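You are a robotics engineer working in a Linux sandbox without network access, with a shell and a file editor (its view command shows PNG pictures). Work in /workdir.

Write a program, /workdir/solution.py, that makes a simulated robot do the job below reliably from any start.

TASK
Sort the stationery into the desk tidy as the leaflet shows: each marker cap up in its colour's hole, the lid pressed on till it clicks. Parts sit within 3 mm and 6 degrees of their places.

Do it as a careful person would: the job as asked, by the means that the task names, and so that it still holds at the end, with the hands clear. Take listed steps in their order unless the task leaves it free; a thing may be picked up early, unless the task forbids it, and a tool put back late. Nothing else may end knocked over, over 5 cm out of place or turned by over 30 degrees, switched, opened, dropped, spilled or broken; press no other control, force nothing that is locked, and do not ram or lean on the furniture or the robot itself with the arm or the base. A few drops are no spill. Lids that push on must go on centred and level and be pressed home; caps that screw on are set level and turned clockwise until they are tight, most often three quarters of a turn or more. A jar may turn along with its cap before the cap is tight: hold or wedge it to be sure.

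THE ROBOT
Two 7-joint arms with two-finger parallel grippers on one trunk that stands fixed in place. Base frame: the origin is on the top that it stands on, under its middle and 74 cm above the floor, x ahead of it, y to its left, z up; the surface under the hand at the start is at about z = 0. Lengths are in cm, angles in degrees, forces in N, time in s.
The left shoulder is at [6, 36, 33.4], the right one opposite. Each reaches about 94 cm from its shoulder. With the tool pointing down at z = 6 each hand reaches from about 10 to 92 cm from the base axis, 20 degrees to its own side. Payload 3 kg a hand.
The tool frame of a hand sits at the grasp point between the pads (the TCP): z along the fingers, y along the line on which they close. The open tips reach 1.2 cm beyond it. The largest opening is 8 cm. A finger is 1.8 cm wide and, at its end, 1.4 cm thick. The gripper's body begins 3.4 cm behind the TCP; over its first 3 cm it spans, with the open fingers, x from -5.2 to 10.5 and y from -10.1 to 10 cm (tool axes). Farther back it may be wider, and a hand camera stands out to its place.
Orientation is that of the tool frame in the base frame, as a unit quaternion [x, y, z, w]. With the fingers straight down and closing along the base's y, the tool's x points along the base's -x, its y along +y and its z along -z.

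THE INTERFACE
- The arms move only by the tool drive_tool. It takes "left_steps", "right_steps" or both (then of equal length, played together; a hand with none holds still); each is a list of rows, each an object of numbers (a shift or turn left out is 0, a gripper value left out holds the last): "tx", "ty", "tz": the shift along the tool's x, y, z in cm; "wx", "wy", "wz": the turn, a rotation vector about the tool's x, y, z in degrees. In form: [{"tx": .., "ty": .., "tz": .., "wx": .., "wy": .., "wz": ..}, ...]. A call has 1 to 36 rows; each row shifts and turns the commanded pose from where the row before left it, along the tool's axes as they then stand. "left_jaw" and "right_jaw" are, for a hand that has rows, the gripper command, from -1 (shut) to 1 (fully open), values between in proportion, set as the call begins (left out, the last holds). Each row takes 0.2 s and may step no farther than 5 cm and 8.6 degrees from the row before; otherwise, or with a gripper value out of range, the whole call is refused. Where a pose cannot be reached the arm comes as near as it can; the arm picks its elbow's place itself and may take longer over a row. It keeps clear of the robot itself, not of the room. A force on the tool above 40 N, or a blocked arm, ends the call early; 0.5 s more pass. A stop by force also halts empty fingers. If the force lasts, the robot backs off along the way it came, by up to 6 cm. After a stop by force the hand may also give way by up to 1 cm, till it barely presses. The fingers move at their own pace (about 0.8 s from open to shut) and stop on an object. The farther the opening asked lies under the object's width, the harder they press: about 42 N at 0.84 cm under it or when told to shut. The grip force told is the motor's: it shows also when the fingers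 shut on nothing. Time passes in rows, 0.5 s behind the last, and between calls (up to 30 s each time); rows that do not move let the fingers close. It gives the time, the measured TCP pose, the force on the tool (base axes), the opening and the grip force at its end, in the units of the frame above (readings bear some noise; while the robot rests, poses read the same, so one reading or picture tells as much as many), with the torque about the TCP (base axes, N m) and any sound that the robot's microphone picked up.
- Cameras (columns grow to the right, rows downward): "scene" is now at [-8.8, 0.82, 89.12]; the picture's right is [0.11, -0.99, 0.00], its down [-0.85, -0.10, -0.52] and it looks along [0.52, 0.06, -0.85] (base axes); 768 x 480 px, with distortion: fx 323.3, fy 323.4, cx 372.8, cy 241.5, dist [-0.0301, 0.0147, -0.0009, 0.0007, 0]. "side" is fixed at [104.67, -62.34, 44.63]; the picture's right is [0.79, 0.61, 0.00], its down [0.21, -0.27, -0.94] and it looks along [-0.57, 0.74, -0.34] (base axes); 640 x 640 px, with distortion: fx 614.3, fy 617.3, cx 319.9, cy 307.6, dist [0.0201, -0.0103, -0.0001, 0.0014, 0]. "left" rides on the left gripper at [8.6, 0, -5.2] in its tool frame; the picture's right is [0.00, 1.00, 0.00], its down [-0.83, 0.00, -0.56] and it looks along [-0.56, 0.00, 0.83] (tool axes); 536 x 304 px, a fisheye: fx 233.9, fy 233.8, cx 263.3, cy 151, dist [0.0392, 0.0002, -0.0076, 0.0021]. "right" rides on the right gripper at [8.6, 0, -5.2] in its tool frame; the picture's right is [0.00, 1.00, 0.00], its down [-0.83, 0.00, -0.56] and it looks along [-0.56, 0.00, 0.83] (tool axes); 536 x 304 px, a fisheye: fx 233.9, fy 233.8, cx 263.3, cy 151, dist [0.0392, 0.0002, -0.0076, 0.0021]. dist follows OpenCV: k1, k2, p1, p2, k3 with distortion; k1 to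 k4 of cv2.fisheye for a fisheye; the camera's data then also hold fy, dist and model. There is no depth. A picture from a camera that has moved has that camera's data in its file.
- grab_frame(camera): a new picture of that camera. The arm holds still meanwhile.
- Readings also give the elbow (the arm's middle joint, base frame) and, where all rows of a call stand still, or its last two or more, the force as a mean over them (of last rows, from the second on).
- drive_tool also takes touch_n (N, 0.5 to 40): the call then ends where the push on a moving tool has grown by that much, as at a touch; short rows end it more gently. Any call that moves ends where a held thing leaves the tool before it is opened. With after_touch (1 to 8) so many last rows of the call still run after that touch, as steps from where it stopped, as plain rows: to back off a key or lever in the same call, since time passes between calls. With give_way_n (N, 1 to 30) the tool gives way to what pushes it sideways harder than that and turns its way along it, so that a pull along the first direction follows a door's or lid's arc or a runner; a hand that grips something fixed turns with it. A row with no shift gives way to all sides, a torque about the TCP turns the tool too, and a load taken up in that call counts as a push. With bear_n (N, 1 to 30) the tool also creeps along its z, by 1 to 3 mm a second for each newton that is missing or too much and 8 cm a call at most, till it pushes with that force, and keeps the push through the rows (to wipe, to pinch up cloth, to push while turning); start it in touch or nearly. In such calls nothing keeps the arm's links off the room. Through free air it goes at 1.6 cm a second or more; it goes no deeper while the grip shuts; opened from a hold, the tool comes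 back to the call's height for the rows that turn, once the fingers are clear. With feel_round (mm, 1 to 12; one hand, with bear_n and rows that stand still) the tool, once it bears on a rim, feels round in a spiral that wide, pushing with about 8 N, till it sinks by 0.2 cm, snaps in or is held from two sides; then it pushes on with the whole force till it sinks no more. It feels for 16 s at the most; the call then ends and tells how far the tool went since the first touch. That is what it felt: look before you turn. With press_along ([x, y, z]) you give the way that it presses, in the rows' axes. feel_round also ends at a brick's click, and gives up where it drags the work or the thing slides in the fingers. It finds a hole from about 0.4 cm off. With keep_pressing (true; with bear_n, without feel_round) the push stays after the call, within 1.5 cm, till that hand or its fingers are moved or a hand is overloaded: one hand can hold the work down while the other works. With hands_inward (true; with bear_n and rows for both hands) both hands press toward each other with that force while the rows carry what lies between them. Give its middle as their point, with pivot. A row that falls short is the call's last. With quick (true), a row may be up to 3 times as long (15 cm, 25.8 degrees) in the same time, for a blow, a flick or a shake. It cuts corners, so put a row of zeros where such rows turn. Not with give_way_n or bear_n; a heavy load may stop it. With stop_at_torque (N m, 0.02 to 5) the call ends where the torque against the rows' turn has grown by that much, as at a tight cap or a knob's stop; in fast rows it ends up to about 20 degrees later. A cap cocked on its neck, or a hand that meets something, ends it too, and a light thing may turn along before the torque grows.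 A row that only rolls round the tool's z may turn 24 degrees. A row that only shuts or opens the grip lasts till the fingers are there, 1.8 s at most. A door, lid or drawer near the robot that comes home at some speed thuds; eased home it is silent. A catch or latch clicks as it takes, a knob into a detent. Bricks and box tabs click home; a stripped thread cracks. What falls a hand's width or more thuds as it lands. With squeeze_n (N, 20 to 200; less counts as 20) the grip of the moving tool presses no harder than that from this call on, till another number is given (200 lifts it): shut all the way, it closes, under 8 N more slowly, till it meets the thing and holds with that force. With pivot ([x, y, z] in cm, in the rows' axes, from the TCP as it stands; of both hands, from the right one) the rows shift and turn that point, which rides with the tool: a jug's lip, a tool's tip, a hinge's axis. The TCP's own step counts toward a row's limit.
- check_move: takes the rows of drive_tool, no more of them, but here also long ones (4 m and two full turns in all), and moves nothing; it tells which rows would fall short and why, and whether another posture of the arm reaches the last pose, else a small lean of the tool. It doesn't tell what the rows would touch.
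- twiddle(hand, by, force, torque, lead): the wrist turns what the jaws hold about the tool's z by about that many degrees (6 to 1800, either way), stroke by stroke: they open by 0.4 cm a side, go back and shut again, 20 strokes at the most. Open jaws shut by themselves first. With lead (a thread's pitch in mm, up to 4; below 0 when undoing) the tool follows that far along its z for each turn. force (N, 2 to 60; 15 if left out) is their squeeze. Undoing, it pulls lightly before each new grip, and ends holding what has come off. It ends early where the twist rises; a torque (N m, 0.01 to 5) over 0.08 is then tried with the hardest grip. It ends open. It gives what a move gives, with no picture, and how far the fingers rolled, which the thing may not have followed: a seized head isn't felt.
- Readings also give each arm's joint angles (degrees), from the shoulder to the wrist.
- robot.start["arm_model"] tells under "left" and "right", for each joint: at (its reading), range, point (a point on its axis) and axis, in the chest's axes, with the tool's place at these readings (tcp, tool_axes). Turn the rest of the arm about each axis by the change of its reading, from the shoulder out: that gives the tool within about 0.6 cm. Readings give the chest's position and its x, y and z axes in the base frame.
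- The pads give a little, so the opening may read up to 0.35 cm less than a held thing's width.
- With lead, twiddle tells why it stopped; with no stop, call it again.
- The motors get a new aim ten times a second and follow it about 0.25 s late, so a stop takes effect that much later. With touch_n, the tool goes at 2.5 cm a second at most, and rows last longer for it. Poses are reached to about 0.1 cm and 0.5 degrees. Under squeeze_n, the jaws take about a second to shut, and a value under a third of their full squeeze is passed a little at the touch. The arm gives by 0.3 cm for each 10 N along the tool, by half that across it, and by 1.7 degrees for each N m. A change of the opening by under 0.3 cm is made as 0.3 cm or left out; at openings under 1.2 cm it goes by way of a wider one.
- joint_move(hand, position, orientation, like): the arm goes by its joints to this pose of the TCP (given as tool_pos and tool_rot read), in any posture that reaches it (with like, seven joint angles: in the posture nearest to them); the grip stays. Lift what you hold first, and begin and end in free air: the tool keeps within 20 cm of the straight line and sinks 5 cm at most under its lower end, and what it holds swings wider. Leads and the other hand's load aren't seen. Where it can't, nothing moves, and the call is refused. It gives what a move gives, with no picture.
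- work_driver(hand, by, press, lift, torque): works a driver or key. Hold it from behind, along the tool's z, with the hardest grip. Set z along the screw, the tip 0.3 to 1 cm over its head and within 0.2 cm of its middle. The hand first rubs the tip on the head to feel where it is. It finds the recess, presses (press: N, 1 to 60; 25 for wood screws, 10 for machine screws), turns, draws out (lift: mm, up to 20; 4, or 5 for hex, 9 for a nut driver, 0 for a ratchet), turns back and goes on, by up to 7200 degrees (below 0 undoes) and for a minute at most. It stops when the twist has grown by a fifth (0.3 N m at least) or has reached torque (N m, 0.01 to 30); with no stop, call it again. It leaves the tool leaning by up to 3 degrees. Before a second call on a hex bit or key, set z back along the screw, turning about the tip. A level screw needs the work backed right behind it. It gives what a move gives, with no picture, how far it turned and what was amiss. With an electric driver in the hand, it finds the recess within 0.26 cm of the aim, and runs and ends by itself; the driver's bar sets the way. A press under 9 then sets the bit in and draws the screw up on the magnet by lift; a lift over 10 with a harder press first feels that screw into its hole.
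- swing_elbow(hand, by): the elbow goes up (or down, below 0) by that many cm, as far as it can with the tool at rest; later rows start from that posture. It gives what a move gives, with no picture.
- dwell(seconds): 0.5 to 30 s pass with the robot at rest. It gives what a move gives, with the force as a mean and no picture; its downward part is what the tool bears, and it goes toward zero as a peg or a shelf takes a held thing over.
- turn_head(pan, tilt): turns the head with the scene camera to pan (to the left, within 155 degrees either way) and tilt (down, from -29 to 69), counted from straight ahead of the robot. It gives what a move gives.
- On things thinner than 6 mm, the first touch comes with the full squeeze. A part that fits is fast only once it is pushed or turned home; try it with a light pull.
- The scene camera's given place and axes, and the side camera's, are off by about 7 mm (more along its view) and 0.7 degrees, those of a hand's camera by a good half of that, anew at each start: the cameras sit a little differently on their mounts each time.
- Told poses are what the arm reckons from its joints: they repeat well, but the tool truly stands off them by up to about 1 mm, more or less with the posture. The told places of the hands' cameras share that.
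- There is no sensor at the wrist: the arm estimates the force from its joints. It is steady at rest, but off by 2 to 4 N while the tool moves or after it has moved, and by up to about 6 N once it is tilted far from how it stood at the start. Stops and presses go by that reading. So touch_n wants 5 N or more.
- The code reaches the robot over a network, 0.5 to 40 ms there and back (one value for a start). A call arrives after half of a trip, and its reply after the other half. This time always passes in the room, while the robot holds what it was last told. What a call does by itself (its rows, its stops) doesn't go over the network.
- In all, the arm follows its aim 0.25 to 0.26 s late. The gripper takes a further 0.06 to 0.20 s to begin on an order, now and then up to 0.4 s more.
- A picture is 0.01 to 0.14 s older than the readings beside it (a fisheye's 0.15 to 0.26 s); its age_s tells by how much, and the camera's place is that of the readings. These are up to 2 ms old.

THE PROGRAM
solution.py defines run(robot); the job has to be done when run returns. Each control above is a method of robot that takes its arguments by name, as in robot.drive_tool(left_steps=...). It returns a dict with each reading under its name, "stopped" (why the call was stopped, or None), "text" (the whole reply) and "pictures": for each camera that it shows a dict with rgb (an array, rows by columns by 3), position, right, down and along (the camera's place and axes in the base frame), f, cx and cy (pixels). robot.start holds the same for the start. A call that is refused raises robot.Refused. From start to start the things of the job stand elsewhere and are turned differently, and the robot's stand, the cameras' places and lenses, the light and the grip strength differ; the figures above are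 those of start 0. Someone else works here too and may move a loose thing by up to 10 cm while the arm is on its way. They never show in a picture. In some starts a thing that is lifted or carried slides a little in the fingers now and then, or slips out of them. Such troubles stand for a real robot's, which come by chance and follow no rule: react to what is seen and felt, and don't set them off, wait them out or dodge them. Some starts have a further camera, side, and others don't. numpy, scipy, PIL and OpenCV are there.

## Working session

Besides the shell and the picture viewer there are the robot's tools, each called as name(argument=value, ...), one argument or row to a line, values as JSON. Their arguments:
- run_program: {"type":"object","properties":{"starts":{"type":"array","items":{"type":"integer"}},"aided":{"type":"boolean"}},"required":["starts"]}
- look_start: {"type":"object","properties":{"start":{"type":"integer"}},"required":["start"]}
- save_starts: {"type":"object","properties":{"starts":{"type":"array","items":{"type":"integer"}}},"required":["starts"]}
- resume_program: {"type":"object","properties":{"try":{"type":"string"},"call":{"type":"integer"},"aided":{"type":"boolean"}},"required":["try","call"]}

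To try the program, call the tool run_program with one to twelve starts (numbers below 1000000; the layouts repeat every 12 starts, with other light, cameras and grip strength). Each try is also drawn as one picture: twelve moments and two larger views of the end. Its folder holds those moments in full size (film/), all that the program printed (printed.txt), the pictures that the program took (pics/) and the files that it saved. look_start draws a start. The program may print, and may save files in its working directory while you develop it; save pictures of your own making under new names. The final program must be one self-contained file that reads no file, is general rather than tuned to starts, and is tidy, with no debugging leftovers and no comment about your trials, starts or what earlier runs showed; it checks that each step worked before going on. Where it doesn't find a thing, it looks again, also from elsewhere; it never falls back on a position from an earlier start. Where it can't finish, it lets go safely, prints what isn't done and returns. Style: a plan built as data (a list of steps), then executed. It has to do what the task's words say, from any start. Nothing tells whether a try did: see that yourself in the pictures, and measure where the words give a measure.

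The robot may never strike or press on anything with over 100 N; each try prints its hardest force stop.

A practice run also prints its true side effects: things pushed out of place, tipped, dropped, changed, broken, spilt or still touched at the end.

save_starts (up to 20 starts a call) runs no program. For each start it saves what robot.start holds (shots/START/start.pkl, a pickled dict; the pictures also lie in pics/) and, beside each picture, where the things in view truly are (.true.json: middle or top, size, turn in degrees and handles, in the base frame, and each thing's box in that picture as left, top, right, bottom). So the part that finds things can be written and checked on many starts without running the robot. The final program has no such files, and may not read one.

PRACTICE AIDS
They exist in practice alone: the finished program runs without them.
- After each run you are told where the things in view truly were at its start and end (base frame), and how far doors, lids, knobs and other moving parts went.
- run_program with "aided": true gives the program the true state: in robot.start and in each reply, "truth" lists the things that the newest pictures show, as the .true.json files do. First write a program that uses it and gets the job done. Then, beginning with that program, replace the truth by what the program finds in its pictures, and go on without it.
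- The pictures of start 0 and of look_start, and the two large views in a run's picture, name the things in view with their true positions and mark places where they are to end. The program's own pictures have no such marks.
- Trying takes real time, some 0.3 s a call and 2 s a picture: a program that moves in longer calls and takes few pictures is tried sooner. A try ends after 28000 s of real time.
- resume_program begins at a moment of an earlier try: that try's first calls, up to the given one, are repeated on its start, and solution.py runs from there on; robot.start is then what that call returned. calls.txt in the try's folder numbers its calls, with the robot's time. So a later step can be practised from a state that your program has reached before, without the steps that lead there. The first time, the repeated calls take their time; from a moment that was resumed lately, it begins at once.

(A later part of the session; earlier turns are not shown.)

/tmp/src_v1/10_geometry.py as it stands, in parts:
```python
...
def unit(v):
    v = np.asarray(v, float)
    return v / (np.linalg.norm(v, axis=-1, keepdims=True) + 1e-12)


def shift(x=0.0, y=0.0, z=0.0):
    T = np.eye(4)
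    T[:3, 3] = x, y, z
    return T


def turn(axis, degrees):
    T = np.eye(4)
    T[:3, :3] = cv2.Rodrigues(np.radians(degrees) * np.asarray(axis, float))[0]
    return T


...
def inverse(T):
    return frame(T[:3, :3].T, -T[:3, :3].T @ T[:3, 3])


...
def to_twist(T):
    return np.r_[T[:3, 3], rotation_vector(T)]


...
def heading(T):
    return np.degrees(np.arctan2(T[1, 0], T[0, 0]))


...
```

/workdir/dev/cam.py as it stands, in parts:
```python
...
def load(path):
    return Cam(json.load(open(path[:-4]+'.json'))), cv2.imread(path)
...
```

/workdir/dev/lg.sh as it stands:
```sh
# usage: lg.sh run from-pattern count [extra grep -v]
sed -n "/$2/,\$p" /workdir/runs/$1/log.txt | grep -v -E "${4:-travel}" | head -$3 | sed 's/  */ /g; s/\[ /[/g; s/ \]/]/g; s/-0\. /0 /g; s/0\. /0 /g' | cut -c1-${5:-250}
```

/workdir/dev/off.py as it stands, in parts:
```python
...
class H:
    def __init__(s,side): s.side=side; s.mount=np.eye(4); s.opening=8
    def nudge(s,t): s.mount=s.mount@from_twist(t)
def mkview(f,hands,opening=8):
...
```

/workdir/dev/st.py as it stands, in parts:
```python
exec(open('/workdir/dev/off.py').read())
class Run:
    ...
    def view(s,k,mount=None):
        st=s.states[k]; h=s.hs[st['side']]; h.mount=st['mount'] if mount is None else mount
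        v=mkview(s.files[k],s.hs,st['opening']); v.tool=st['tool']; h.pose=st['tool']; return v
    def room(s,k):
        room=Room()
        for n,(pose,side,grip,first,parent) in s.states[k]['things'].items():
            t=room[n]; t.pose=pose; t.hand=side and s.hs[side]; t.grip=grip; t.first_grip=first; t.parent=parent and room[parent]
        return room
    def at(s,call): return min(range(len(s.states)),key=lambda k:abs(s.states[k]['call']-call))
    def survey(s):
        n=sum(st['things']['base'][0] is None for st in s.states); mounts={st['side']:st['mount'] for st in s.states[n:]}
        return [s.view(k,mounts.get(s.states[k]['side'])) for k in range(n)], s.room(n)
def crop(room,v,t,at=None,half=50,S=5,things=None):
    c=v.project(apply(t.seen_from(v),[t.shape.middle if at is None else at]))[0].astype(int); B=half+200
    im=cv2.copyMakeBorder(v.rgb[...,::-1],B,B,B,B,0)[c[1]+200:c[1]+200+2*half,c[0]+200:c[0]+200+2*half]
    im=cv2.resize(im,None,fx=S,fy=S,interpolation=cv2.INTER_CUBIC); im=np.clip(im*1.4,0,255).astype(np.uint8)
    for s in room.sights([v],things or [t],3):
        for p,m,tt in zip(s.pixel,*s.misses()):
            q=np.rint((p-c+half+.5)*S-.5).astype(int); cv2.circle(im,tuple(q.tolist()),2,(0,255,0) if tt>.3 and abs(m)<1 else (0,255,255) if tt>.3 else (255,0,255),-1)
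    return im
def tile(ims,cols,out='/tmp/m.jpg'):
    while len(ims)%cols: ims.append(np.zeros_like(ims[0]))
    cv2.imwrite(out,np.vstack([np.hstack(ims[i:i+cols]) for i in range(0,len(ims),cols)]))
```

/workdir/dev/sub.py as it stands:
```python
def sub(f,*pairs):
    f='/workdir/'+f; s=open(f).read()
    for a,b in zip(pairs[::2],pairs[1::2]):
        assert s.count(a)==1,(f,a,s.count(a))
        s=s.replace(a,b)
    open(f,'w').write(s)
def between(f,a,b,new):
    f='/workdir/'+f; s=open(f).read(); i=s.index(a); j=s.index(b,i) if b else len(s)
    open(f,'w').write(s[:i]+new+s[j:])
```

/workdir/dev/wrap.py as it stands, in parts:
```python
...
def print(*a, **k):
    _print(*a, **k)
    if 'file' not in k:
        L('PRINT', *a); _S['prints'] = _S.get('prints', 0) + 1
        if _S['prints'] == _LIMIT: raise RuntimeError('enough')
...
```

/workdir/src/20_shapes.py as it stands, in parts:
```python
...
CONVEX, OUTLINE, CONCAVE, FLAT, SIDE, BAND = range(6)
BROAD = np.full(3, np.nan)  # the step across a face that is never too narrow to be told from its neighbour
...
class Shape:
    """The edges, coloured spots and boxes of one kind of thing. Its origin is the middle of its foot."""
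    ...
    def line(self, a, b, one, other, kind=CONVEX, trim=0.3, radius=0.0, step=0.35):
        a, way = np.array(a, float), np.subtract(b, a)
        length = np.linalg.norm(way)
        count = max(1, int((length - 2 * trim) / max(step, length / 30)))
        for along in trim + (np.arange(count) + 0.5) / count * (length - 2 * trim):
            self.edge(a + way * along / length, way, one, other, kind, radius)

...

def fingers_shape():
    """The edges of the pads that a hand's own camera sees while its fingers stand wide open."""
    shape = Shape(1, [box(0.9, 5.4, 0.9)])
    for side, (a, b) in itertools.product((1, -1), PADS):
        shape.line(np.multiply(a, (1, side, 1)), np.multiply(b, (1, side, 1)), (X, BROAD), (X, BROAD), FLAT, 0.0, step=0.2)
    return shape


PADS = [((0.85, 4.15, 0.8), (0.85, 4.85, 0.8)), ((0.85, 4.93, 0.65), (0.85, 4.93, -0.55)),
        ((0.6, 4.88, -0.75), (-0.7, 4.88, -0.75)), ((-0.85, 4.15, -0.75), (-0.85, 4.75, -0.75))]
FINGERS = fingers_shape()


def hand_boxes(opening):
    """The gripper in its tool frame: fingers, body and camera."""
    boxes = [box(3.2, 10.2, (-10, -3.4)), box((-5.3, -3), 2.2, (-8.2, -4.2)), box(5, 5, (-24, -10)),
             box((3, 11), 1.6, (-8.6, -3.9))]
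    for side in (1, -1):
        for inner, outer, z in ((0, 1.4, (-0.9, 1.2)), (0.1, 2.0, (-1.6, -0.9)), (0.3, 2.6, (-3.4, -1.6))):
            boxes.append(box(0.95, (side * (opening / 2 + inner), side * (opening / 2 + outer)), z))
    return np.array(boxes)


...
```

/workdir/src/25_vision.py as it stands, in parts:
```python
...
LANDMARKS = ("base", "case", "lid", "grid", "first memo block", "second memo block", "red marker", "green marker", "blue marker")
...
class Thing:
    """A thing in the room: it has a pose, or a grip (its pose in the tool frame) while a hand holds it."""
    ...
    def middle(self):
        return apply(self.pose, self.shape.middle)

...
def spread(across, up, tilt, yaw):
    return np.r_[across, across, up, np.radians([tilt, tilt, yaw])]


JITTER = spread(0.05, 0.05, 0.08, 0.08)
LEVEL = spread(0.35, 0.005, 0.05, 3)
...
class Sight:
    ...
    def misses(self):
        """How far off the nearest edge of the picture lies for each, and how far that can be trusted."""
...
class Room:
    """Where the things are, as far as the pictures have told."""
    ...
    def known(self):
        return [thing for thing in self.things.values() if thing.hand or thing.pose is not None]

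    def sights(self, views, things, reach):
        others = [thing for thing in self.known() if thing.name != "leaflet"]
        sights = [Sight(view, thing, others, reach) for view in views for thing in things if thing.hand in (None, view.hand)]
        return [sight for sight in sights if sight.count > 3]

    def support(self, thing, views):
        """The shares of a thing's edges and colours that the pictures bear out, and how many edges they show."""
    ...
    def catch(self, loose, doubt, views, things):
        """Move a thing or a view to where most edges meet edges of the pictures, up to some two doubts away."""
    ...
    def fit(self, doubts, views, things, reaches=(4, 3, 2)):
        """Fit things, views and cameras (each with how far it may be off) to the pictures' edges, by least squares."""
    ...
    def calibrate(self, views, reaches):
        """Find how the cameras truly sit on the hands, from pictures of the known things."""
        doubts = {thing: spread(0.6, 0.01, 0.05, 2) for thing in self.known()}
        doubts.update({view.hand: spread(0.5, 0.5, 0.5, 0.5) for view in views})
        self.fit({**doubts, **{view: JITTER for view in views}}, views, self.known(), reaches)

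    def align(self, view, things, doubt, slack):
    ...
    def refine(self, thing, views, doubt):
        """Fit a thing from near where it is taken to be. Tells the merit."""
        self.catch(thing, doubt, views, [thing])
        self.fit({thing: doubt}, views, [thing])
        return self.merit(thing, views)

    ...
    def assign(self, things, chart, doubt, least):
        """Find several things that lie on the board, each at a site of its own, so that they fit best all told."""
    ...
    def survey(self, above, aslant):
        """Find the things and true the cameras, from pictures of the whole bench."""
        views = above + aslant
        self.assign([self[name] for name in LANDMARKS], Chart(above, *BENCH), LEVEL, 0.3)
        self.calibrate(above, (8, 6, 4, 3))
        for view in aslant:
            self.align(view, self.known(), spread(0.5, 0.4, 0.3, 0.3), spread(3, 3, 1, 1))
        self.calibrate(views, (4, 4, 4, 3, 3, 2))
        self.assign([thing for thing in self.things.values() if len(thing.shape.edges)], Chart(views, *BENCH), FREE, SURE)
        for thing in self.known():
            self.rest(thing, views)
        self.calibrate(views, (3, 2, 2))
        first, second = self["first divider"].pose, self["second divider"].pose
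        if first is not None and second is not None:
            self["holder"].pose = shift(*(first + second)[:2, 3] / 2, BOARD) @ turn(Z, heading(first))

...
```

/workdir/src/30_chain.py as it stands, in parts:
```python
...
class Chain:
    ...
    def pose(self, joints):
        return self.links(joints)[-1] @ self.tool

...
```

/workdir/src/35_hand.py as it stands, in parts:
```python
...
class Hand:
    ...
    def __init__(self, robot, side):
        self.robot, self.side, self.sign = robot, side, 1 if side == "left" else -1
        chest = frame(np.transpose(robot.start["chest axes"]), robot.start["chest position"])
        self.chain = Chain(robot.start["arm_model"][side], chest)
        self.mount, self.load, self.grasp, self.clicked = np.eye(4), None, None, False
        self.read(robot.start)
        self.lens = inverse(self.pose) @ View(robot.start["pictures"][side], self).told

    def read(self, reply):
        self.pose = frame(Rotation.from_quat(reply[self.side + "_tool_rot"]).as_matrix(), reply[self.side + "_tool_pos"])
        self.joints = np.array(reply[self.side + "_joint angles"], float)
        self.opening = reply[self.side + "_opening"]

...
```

```bash
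cd /workdir && cat > dev/t17.py <<'EOF'
exec(open('/workdir/dev/st.py').read())
data=[]
for n in sorted(glob.glob('/workdir/runs/01[45]_*')):
    r=Run(os.path.basename(n)); views,room=r.survey()
    for side,h in r.hs.items():
        if (n[-3:],side)!=('139','right'): data.append((h,[v for v in views if v.hand is h]))
PADS=np.array(PADS)+[.03,0,.15]; room=Room()
for it in range(4):
    FINGERS=fingers_shape(); M=[]
    for h,views in data:
        f=Thing('f',FINGERS,h,np.eye(4)); ss=room.sights(views,[f],4); m=np.array([s.misses() for s in ss]); s=ss[0]
        res=(m[:,0]*m[:,1]).sum(0)/(m[:,1].sum(0)+1e-6); slope=s.slope@s.pose[:3,:3]; slope[:,1]*=np.sign(s.point[:,1]); M.append((res,slope,s.point))
    pt=M[0][2].copy(); pt[:,1]=np.abs(pt[:,1]); out=[]
    for k,ax in enumerate((2,1,1,2)):
        a,b=PADS[k]; sel=np.linalg.norm(np.cross(pt-a,unit(b-a)),axis=1)<.01
        d=np.array([res[sel]/slope[sel,ax] for res,slope,_ in M]); PADS[k,:,ax]+=d.mean(); out.append(d.mean(0).round(2))
    print(PADS.reshape(4,6).round(3).tolist())
print(out)
EOF
python3 dev/t17.py; grep -E "mount|found (base|pot|case|lid)" runs/015_start139/log.txt | cut -c1-130
```

```text
[[0.88, 4.15, 0.908, 0.88, 4.85, 0.908], [0.88, 4.943, 0.8, 0.88, 4.943, -0.4], [0.63, 4.853, -0.6, -0.67, 4.853, -0.6], [-0.82, 4.15, -0.633, -0.82, 4.75, -0.633]]
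[[0.88, 4.15, 0.904, 0.88, 4.85, 0.904], [0.88, 4.943, 0.8, 0.88, 4.943, -0.4], [0.63, 4.852, -0.6, -0.67, 4.852, -0.6], [-0.82, 4.15, -0.633, -0.82, 4.75, -0.633]]
[[0.88, 4.15, 0.904, 0.88, 4.85, 0.904], [0.88, 4.943, 0.8, 0.88, 4.943, -0.4], [0.63, 4.852, -0.6, -0.67, 4.852, -0.6], [-0.82, 4.15, -0.633, -0.82, 4.75, -0.633]]
[[0.88, 4.15, 0.904, 0.88, 4.85, 0.904], [0.88, 4.943, 0.8, 0.88, 4.943, -0.4], [0.63, 4.852, -0.6, -0.67, 4.852, -0.6], [-0.82, 4.15, -0.633, -0.82, 4.75, -0.633]]
[array([-0.,  0.,  0., -0.,  0., -0.]), array([ 0.02,  0.03,  0.03,  0.04,  0.04,  0.04, -0.04, -0.04, -0.03, -0.03, -0.03, -0.03]), array([ 0.04,  0.04,  0.04,  0.04,  0.04,  0.04, -0.04, -0.04, -0.04, -0.04, -0.04, -0.04]), array([ 0.  , -0.01,  0.  , -0.  ])]
  63   91.1 mount left [ 0.15  0.32  0.31  0.11  0.05 -0.2 ]
  63   91.1 mount right [ 0.15  0.28  0.23 -0.4   0.33  0.02]
  63   91.1   found base [44.91 15.28  0.86] y-102.6 l0.1 0.95 TRUE d[-0.09 -0.02 -0.04] dy0.4 tilt0
  63   91.1   found case [45.87 41.88  0.92] y2.0 l0.0 0.87 TRUE d[-0.13  0.08  0.02] dy-0.0 tilt0
  63   91.1   found lid [45.85 55.12  0.9 ] y-0.0 l0.0 0.99 TRUE d[-0.15  0.12 -0.  ] dy-0.0 tilt0
  63   91.1   found pot [42.44 -8.25  0.91] y8.0 l0.1 0.91 TRUE d[-0.07 -0.04  0.01] dy0.0 tilt0
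```

```bash
cd /workdir && python3 - <<'EOF'
exec(open('dev/sub.py').read())
between('src/20_shapes.py','def fingers_shape','def hand_boxes','''def fingers_shape():
    """The edges of the pads that a hand's own camera sees while its fingers stand wide open."""
    shape = Shape(1, [box(0.9, 5.4, 0.9)])
    edges = [((0.88, 4.15, 0.905), (0.88, 4.85, 0.905)), ((0.88, 4.945, 0.8), (0.88, 4.945, -0.4)),
             ((0.63, 4.85, -0.6), (-0.67, 4.85, -0.6)), ((-0.82, 4.15, -0.635), (-0.82, 4.75, -0.635))]
    for side, ends in itertools.product((1, -1), edges):
        shape.line(*np.multiply(ends, (1, side, 1)), (X, BROAD), (X, BROAD), FLAT, 0.0, step=0.2)
    return shape


FINGERS = fingers_shape()


''')
sub('src/25_vision.py',
'''        """Find how the cameras truly sit on the hands, from pictures of the known things."""
        doubts = {thing: spread(0.6, 0.01, 0.05, 2) for thing in self.known()}
        doubts.update({view.hand: spread(0.5, 0.5, 0.5, 0.5) for view in views})
        self.fit({**doubts, **{view: JITTER for view in views}}, views, self.known(), reaches)
''','''        """Find how the cameras truly sit on the hands, from pictures of the open fingers and the known things."""
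        mounts = {view.hand: MOUNT for view in views}
        doubts = {**mounts, **{thing: spread(0.6, 0.01, 0.05, 2) for thing in self.known()}, **{view: JITTER for view in views}}
        self.fit(doubts, views, self.known() + [hand.fingers for hand in mounts], reaches)
''',
'JITTER = spread','MOUNT = spread(0.35, 0.35, 0.4, 0.4)\nJITTER = spread',
'''        views = above + aslant
        self.assign([self[name] for name in LANDMARKS]''','''        views = above + aslant
        for hand in dict.fromkeys(view.hand for view in views):
            self.catch(hand, MOUNT * (1, 1, 1, 0, 0, 0), views, [hand.fingers])
        self.assign([self[name] for name in LANDMARKS]''')
sub('src/35_hand.py','''        self.read(robot.start)
''','''        self.fingers = Thing("fingers", FINGERS, self, np.eye(4))
        self.read(robot.start)
''')
sub('dev/off.py',"s.opening=8\n","s.opening=8; s.fingers=Thing('fingers',FINGERS,s,np.eye(4))\n")
EOF
cat > dev/t18.py <<'EOF'
exec(open('/workdir/dev/st.py').read())
for name in sys.argv[1:]:
    r=Run(name); n=sum(st['things']['base'][0] is None for st in r.states); views=[r.view(k) for k in range(n)]; old=r.room(n)
    oldm={st['side']:st['mount'] for st in r.states[n:]}
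    above=[v for v in views if abs(abs(heading(v.tool))-180)<5]; room=Room(); t0=time.time(); room.survey(above,[v for v in views if v not in above])
    tr={}
    for st in r.states[:n]:
        for t in st['truth']: tr[(t['name'],tuple(t['centre']))]=t
    def err(room):
        E=[]
        for t in room.known():
            if t.name in('leaflet','holder'): continue
            d=np.array([t.middle[:2]-x['centre'][:2] for x in tr.values()]); E.append(d[np.linalg.norm(d,axis=1).argmin()])
        E=np.array(E); return '%d mean %s sd %s max %.2f'%(len(E),E.mean(0),E.std(0),np.abs(E).max())
    print(name,'old',err(old),'| new',err(room),'%.0fs'%(time.time()-t0))
    for side,h in r.hs.items(): print('    ',side,to_twist(h.mount)*[1,1,1,57,57,57],'change',to_twist(inverse(oldm.get(side,h.mount))@h.mount)*[1,1,1,57,57,57],np.round(room.support(h.fingers,views),2))
    pickle.dump(({s:h.mount for s,h in r.hs.items()},{n:t.pose for n,t in room.things.items()}),open(r.run+'/new.pkl','wb'))
EOF
(python3 dev/t18.py 015_start137 015_start138 015_start139 014_start135 > /tmp/a.txt 2>&1 &  python3 dev/t18.py 015_start140 015_start141 015_start147 014_start136 > /tmp/b.txt 2>&1; wait); cat /tmp/a.txt /tmp/b.txt
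```

```text
015_start137 old 15 mean [-0.   -0.05] sd [0.05 0.05] max 0.15 | new 15 mean [ 0.   -0.05] sd [0.05 0.05] max 0.14 54s
     left [-0.5  -0.23  0.19  0.08  0.36 -0.03] change [-0.01  0.02  0.02  0.01 -0.   -0.02] [  0.72   0.6  238.  ]
     right [-0.19  0.33 -0.04  0.19 -0.25 -0.24] change [-0.01  0.    0.01  0.   -0.01 -0.02] [  0.95   0.6  238.  ]
015_start138 old 15 mean [-0.   -0.06] sd [0.08 0.08] max 0.17 | new 15 mean [-0.01 -0.05] sd [0.06 0.07] max 0.15 54s
     left [-0.14  0.13  0.06 -0.37 -0.24  0.41] change [-0.04 -0.12 -0.   -0.06  0.01 -0.07] [  0.63   0.6  238.  ]
     right [ 0.05 -0.18 -0.35  0.09 -0.13  0.37] change [-0.01  0.01  0.    0.    0.01 -0.07] [  0.83   0.6  238.  ]
015_start139 old 15 mean [-0.09 -0.  ] sd [0.05 0.05] max 0.21 | new 15 mean [-0.07 -0.01] sd [0.04 0.05] max 0.18 50s
     left [ 0.13  0.42  0.33  0.15  0.04 -0.17] change [-0.01  0.1   0.01  0.03 -0.02  0.04] [  0.61   0.6  238.  ]
     right [ 0.11  0.3   0.23 -0.4   0.32  0.06] change [0. 0. 0. 0. 0. 0.] [  0.91   0.6  238.  ]
014_start135 old 15 mean [-0.   -0.13] sd [0.05 0.05] max 0.23 | new 15 mean [-0.   -0.13] sd [0.04 0.05] max 0.23 54s
     left [ 0.28  0.08 -0.02 -0.29  0.31 -0.47] change [ 0.05  0.02 -0.02 -0.01 -0.    0.01] [  0.63   0.6  238.  ]
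     right [-0.    0.12  0.24 -0.07  0.1   0.06] change [-0.03 -0.    0.03  0.    0.    0.03] [  0.88   0.6  238.  ]
015_start140 old 15 mean [-0.06 -0.02] sd [0.08 0.08] max 0.22 | new 15 mean [-0.06 -0.01] sd [0.05 0.07] max 0.20 54s
     left [-0.44 -0.3   0.16 -0.02 -0.41  0.16] change [-0.05 -0.08  0.   -0.05  0.01 -0.08] [  0.8   0.6 238. ]
     right [ 0.28  0.06 -0.18  0.15 -0.5   0.15] change [-0.   -0.02  0.03 -0.    0.01 -0.09] [  0.9   0.6 238. ]
015_start141 old 15 mean [-0.1  -0.03] sd [0.05 0.07] max 0.23 | new 15 mean [-0.1  -0.04] sd [0.04 0.07] max 0.20 52s
     left [-0.05  0.3   0.22  0.04  0.07 -0.27] change [-0.02  0.09  0.02  0.04 -0.02  0.05] [  0.6   0.6 238. ]
     right [ 0.21  0.2   0.03 -0.01 -0.02 -0.61] change [-0.02  0.   -0.01  0.03 -0.02  0.06] [  0.88   0.6  238.  ]
015_start147 old 15 mean [-0.01  0.01] sd [0.08 0.07] max 0.23 | new 15 mean [-0.02 -0.01] sd [0.06 0.07] max 0.18 52s
     left [-0.38  0.44 -0.51 -0.31  0.03 -0.22] change [-0.09  0.07 -0.02  0.02 -0.01  0.1 ] [  0.67   0.6  238.  ]
     right [-0.06  0.03 -0.2  -0.46  0.12  0.29] change [-0.04 -0.   -0.01  0.   -0.02  0.06] [  0.94   0.6  238.  ]
014_start136 old 15 mean [0.   0.04] sd [0.07 0.07] max 0.17 | new 15 mean [-0.    0.02] sd [0.05 0.07] max 0.16 53s
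     left [ 0.01 -0.1  -0.07  0.01 -0.5   0.3 ] change [-0.07  0.08 -0.01  0.03 -0.02  0.07] [  0.69   0.6  238.  ]
     right [ 0.12 -0.17 -0.78 -0.2   0.45  0.34] change [-0.03  0.02 -0.    0.02  0.    0.08] [  0.91   0.6  238.  ]
```

```bash
cd /workdir && cat > dev/t19.py <<'EOF'
exec(open('/workdir/dev/st.py').read())
r=Run('015_start138'); mounts,_=pickle.load(open(r.run+'/new.pkl','rb')); ims=[]
k=r.at(659); v=r.view(k,mounts['right']); room=r.room(k); t=room['first divider']; print(t.pose[:3,3],[x for x in r.states[k]['truth'] if x['name']=='divider'][0])
t.pose=shift(48,-26.7,1.4)@turn(Z,90)
ims.append(crop(room,v,t,(0,4.2,3),half=40,S=6)); ims.append(crop(room,v,t,(0,-4.2,3),half=40,S=6))
room.refine(t,[v],LEVEL); print(t.pose[:3,3])
k=r.at(676); v=r.view(k,mounts['right']); room=r.room(k); t=room['first divider']; t.grip=shift(-.2,0,0)@t.first_grip; print(t.grip.round(2))
s=np.sign(t.grip[0,1])
ims.append(crop(room,v,t,(0,4.2*s,2),half=80,S=3,things=[t,room['case'],room['base']]))
k=r.at(670); v=r.view(k,mounts['right']); room=r.room(k); t=room['first divider']; t.grip=shift(.2,0,0)@t.first_grip
ims.append(crop(room,v,t,(0,4.2*s,2),half=80,S=3,things=[t,room['case'],room['base']]))
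tile(ims,4)
EOF
python3 dev/t19.py
```

```text
[ 47.91 -26.81   1.41] {'name': 'divider', 'centre': [48.0, -26.7, 3.4], 'size': [0.2, 8.5, 3.9], 'yaw': 90.0, 'tilt': 0, 'foot_top_z': [1.4, 5.3]}
[ 47.83 -26.75   1.4 ]
[[ 0.    1.   -0.   -0.2 ]
 [ 1.   -0.    0.    0.  ]
 [-0.   -0.   -1.    3.48]
 [ 0.    0.    0.    1.  ]]
```

View /tmp/m.jpg

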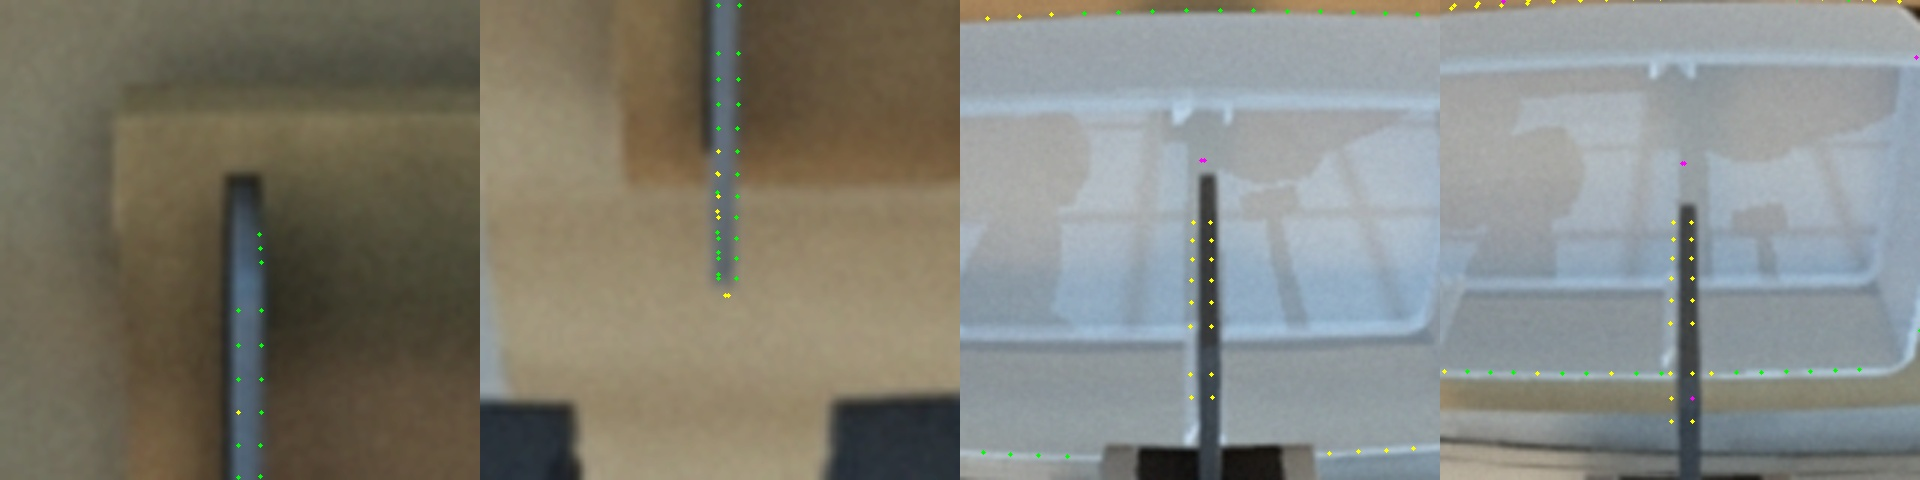

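```bash
cd /workdir && cat > dev/t20.py <<'EOF'
exec(open('/workdir/dev/st.py').read())
for n in sys.argv[1:]:
    r=Run(n)
    for step,nm in (('first memo block','memo'),('second memo block','memo'),('pink clip','pink'),('green clip','green clip')):
        out=[]
        for st in r.states:
            if st['step']!=step: continue
            c=[t for t in st['truth'] if t['name']=='frosted case']; x=[t for t in st['truth'] if nm in t['name']]
            if not c or not x: continue
            c=c[0]; x=[t for t in x if abs(t['centre'][0]-c['centre'][0])<2 and abs(t['centre'][1]-c['centre'][1])<9]
            if x:
                t=max(x,key=lambda t:t['centre'][2]); out.append('%d %s y%g t%g tool%s'%(st['call'],(np.array(t['centre'])-c['centre']).round(1).tolist(),t['yaw'],t['tilt'],st['tool'][:2,3].round(2).tolist()))
        print(n[-3:],step,' | '.join(out[:4]))
EOF
python3 dev/t20.py 014_start136 015_start140 015_start147; bash dev/lg.sh 015_start147 "== second memo" 34 "travel|approach" 210;  bash dev/lg.sh 015_start140 "== green clip" 20 "travel|approach" 210
```

```text
136 first memo block 452 [-0.3, 0.0, 8.1] y90 t0 tool[46.36, 17.0] | 458 [-0.1, 0.0, 4.2] y90 t1 tool[46.47, 16.91] | 468 [-0.1, 0.0, -1.0] y90 t0 tool[46.51, 16.97]
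136 second memo block 473 [-0.1, 0.0, -1.0] y90 t0 tool[67.25, 19.35] | 487 [0.0, -0.1, 9.7] y-89 t0 tool[46.6, 16.85] | 493 [0.0, -0.1, 5.6] y-90 t1 tool[46.51, 16.92] | 503 [0.0, -0.1, 0.7] y-90 t0 tool[46.53, 16.95]
136 pink clip 520 [0.0, 6.8, 8.4] y-89 t5 tool[44.04, 23.76] | 523 [0.0, 7.1, 4.4] y-89 t5 tool[44.06, 23.99] | 533 [0.1, 7.0, -1.4] y-90 t5 tool[44.1, 23.95]
136 green clip 548 [0.0, -7.0, 8.3] y-91 t5 tool[46.63, 9.98] | 553 [0.0, -6.9, 4.5] y-90 t4 tool[46.58, 10.05] | 563 [0.0, -6.9, -1.4] y-90 t5 tool[46.44, 10.01]
140 first memo block 470 [0.0, -0.1, 8.2] y-90 t0 tool[46.35, 17.08] | 476 [0.0, 0.1, 4.2] y-90 t1 tool[46.31, 17.27] | 482 [0.0, -0.1, -1.0] y-90 t0 tool[46.41, 17.05]
140 second memo block 487 [0.0, -0.1, -1.0] y-90 t0 tool[68.13, 18.94] | 501 [0.2, 0.0, 9.7] y90 t0 tool[46.44, 17.09] | 507 [0.0, 0.1, 5.7] y90 t1 tool[46.25, 17.15] | 513 [0.1, 0.0, 0.7] y90 t0 tool[46.31, 17.22]
140 pink clip 528 [0.2, -6.8, 8.4] y91 t5 tool[46.5, 10.26] | 534 [0.1, -7.0, 4.5] y90 t3 tool[46.46, 10.09] | 544 [-0.2, -7.0, -1.4] y90 t5 tool[46.56, 10.09]
140 green clip 563 [0.1, 6.9, 8.4] y91 t5 tool[48.95, 24.07] | 569 [0.0, 6.9, 4.7] y91 t2 tool[48.92, 24.06] | 572 [-0.3, 7.0, 4.5] y91 t5 tool[48.58, 24.11] | 578 [-0.3, 6.9, -1.4] y91 t5 tool[48.58, 24.07]
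147 first memo block 580 [-0.2, 0.0, 8.1] y90 t0 tool[46.44, 16.99] | 586 [-0.1, 0.0, 4.3] y90 t0 tool[46.5, 16.99] | 596 [-0.1, 0.0, -1.0] y90 t0 tool[46.46, 17.16]
147 second memo block 601 [-0.1, 0.0, -1.0] y90 t0 tool[64.41, 28.4] | 612 [-0.1, 0.0, -1.0] y90 t0 tool[65.55, 28.32] | 616 [-0.1, 0.0, -1.0] y90 t0 tool[64.54, 27.36] | 622 [-0.1, 0.0, -1.0] y90 t0 tool[63.41, 28.03]
147 pink clip 677 [0.0, -7.0, 8.4] y90 t5 tool[46.6, 10.1] | 683 [-0.1, -7.0, 4.5] y90 t4 tool[46.52, 10.14] | 693 [-0.2, -7.0, -1.4] y90 t5 tool[46.63, 10.22]
147 green clip 708 [-0.1, 7.0, 8.3] y91 t5 tool[49.01, 24.01] | 712 [0.3, 6.9, 4.3] y91 t5 tool[49.4, 23.94] | 716 [-0.4, 7.0, 5.6] y91 t12 tool[48.87, 24.0] | 726 [-0.6, 7.0, -1.4] y91 t5 tool[50.76, 23.99]
 596 957.8 ===== second memo block
 596 957.8 choose second memo block left 1 [7. 36. 1. 117. -1. 27. 22.]
 601 967.2 search second memo block True [64.45 28.43 0.89] y104.1 l0.0 [(1.5, 0.88), (1.46, 0.88), (0.81, 0.46), (0.66, 0.33)] TRUE d[-0.05 0.13 -0.06] dy0.1 tilt0
 604 974.0 jaws 0 5.04 [64.41 28.38 2.95]
 605 975.3 stop stopped in row 3 (left hand): the held thing left the tool; the commanded pose is now the measured one [] [64.4, 28.37, 4.11] [-1.2, -1.3, -0.9] 1.81 [-1.9, 34.9, 8.8, 117.1, -10.7, 28.7, 28.8]
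 605 975.3 PRINT second memo block: stopped in row 3 (left hand): the held thing left the tool; the commanded pose is now the measured one
 607 978.8 jaws 6 5.96 [64.41 28.36 4.1]
 620 998.6 joint_move left [9.38 13.81 -2.75 132.41 -33.43 16.61 -122.46]
 622 1000.6 search second memo block True [64.49 28.44 0.95] y104.0 l1.0 [(1.43, 0.82), (1.36, 0.76), (1.38, 0.8), (0.83, 0.44), (0.86, 0.47), (0.78, 0.43)] TRUE d[-0.1 0.04 0.] dy0.0 tilt0
 622 1000.6 choose second memo block left 1 [7. 36. 1. 117. -1. 27. 22.]
 628 1015.3 search second memo block True [64.54 28.5 0.9] y104.3 l0.0 [(1.56, 0.92), (1.51, 0.92), (0.79, 0.44), (0.67, 0.34)] TRUE d[-0.06 0.1 -0.05] dy0.3 tilt0
 636 1027.8 jaws 0 5.04 [64.6 28.44 2.97]
 642 1035.5 line_up grip [0.04 0.09 -0.02 -0.39 -0.12 -0.08] [0.95 0.97 59.] TRUE d[-0.06 0.04 -0.03] dy0.4 tilt0 | parent [0.99 0.85 74.] TRUE d[-0.08 0.05 -0.04] dy0.3 tilt0 off [-0.07 0.01 0.06 0.03 0.15 0.]
 647 1040.9 line_up grip [0.06 0.07 -0.03 -0.66 -0.13 -0.05] [0.91 0.97 59.] TRUE d[-0.07 0.05 0.08] dy-0.1 tilt1 | parent [1. 0.98 70.] TRUE d[-0.07 0.06 -0.04] dy0.3 tilt0 off [-0.07 0 0.09 0.08 0.17 -0.02]
 653 1050.5 lower True height 1.60 [-0.02 -0.04 1.56]
 654 1052.4 jaws 6 6.04 [46.54 16.97 7.62]
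 657 1055.3 seated second memo block True [0.23 0.06] [-0.07 0.22 0 -0.01 0 -0.06] [0.85 0.98 64.] TRUE d[-0.19 0.09 -0.09] dy0.3 tilt0
 657 1055.3 ===== pink clip
 657 1055.3 choose pink clip left 3 [40 72. 4. 48. -4. 60 22.]
 662 1063.2 search pink clip True [64.89 -16.1 0.9] y159.7 l0.0 [(1.39, 0.83), (1.34, 0.83), (1.04, 0.61), (0.63, 0.32)] TRUE d[-0.11 0.1 -0.] dy-0.3 tilt5
 669 1073.5 stop touch [] [64.87, -16.1, 2.16] [-1.3, -1.1, 1.5] 8.0 
 671 1076.9 jaws 0 7.03 [64.87 -16.08 2.26]
 677 1087.0 line_up grip [-0.02 -0.04 0.24 -0.89 0.01 -0.] [0.79 0.96 45.] TRUE d[-0.03 0.09 -0.11] dy0.1 tilt5 | parent [1. 0.66 47.] TRUE d[-0.07 0.06 -0.04] dy0.2 tilt0 off [-0.01 0 0.09 0.17 0.06 -0.06]
 683 1093.3 line_up grip [-0.03 -0.03 0.16 -0.91 -0.07 0.04] [0.77 0.96 45.] TRUE d[-0.01 0.1 -0.01] dy-0.0 tilt4 | parent [1. 0.93 27.] TRUE d[-0.07 0.06 -0.04] dy0.2 tilt0 off [0 -0.05 0.07 0.09 0.07 -0.]
 689 1101.4 lower True height 4.30 [-0.04 -0.01 4.31]
 690 1103.4 jaws 8 8.0 [46.53 10.16 8.02]
 693 1106.2 seated pink clip True [0.11 1.11] [0.07 0.08 0 0 -0.01 -1.1] [0.91 0.93 53.] TRUE d[0.07 0.23 -0.05] dy-1.0 tilt5
 693 1106.2 ===== green clip
 693 1106.2 choose green clip left 1 [-2. 37. 0 115. 0 27. -65.]
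 698 1113.4 search green clip True [64.37 39.93 0.9] y24.0 l0.0 [(1.32, 0.8), (1.28, 0.81), (0.77, 0.42), (0.71, 0.36)] TRUE d[-0.13 0.03 -0.] dy-1.0 tilt5
 702 1121.4 jaws 0 4.03 [65.51 37.71 2.57]
 708 1129.4 line_up grip [0.42 0.02 0.03 -0.52 -0.07 -0.01] [0.69 0.92 44.] TRUE d[-0.4 0.03 0.11] dy-0.8 tilt5 | parent [1. 0.87 85.] TRUE d[-0.13 0.07 -0.04] dy0.5 tilt0 off [-0.12 -0.07 -0.02 -0.01 0.37 -0.0
 712 1133.6 line_up grip [-0.25 0.02 0.56 0.6 -17.12 -0.18] [0.83 0.96 44.] TRUE d[0.66 0.01 -1.11] dy-0.7 tilt5 | parent [0.99 0.7 72.] TRUE d[-0.16 0.09 -0.04] dy0.5 tilt0 off [-0.11 -0.09 -0.02 -0.01 0.47 -0
 716 1137.9 line_up grip [-0.25 0 0.56 0.45 -15.17 -0.21] [0.87 0.97 44.] TRUE d[0.21 0 -1.12] dy-1.0 tilt12 | parent [1. 0.79 77.] TRUE d[-0.15 0.09 -0.03] dy0.6 tilt0 off [-0.12 -0.1 0.01 0 0.35 -0.17]
 544 906.3 ===== green clip
 544 906.3 choose green clip left 1 [-2. 38. 0 115. 0 27. -66.]
 549 914.0 search green clip True [64.84 39.73 0.9] y23.8 l0.0 [(1.32, 0.8), (1.27, 0.8), (0.71, 0.34), (0.75, 0.4)] TRUE d[0.34 -0.17 -0.] dy-1.2 tilt5
 557 927.0 jaws 0 4.05 [65.59 37.52 2.41]
 563 935.0 line_up grip [0.07 0.04 0.03 -0.19 -6.72 0.29] [0.86 0.97 44.] TRUE d[0.11 0.13 -0.26] dy-1.2 tilt5 | parent [1. 0.94 82.] TRUE d[0.13 0.03 0.06] dy0.2 tilt0 off [-0.08 0.05 -0.03 -0.07 0.21 0.06]
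 569 941.3 line_up grip [-0.26 -0.06 0.07 0.96 -0.05 -0.15] [0.84 0.97 44.] TRUE d[0.27 -0.06 -0.05] dy-0.1 tilt2 | parent [1. 0.73 70.] TRUE d[0.11 0.03 0.07] dy0.1 tilt0 off [-0.03 0.01 -0.02 -0.18 0.1 0.07]
 572 943.9 line_up grip [-0.32 -0.03 0.1 0.41 0.05 -0.02] [0.83 0.97 44.] TRUE d[0.4 -0.01 -0.09] dy-0.9 tilt5 | parent [0.99 0.72 70.] TRUE d[0.14 0.03 0.06] dy-0.2 tilt0 off [-0.02 0.05 -0.03 0 -0.03 0.22]
 574 947.8 lower True height 4.00 [0.01 0 4.03]
 575 949.7 jaws 5 5.05 [48.62 24.08 7.93]
 578 952.6 seated green clip False [0.33 0.53] [0.11 0.31 0 -0.01 0.03 -0.53] [0.86 0.97 54.] TRUE d[0.15 0.14 0.06] dy-1.7 tilt5
 590 967.1 seated green clip True [0.22 0.5] [0.06 0.21 0 0 0 0.5] [0.84 0.99 157.] TRUE d[0.25 0.09 0.06] dy-0.7 tilt5
 590 967.1 ===== lid
 590 967.1 choose lid left 0 [-15. 14. -5. 164. 24. 3. -45.]
 595 977.9 search lid True [36.29 50.66 0.91] y-1.2 l0.1 [(1.54, 0.96), (1.49, 0.96), (1.32, 0.89), (0.95, 0.57)] TRUE d[0.29 0.16 0.01] dy-0.2 tilt0
 601 988.7 jaws 0 1.35 [36.23 50.56 3.38]
 607 997.6 line_up grip [0.14 0 -0.08 -0.03 -0.15 0.19] [0.93 0.59 42.] TRUE d[0.03 -0.06 -0.04] dy-0.7 tilt1 | parent [1. 0.24 44.] TRUE d[0.1 0.03 0.06] dy0.2 tilt0 off [0.02 0.04 -0.01 0.13 0.02 -0.06]
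 611 1002.6 line_up grip [0.17 0.01 -0.1 -0.46 -0.25 0.04] [0.84 0.93 41.] TRUE d[0 -0.07 -0.04] dy-0.6 tilt0 | parent [0 0 0.] TRUE d[0.1 0.03 0.06] dy0.2 tilt0 off [0 0 0 0 0 0.]
 617 1011.1 stop touch [] [46.39, 16.91, 8.32] [-1.2, -0.2, 0.4] 1.35 
 617 1011.1 lower True height 0.00 [0.02 -0.07 0.11]
 619 1017.0 stop ['heard: snap'] [46.47, 16.88, 8.06] [-9.4, 1.2, 31.6] 1.35 
```

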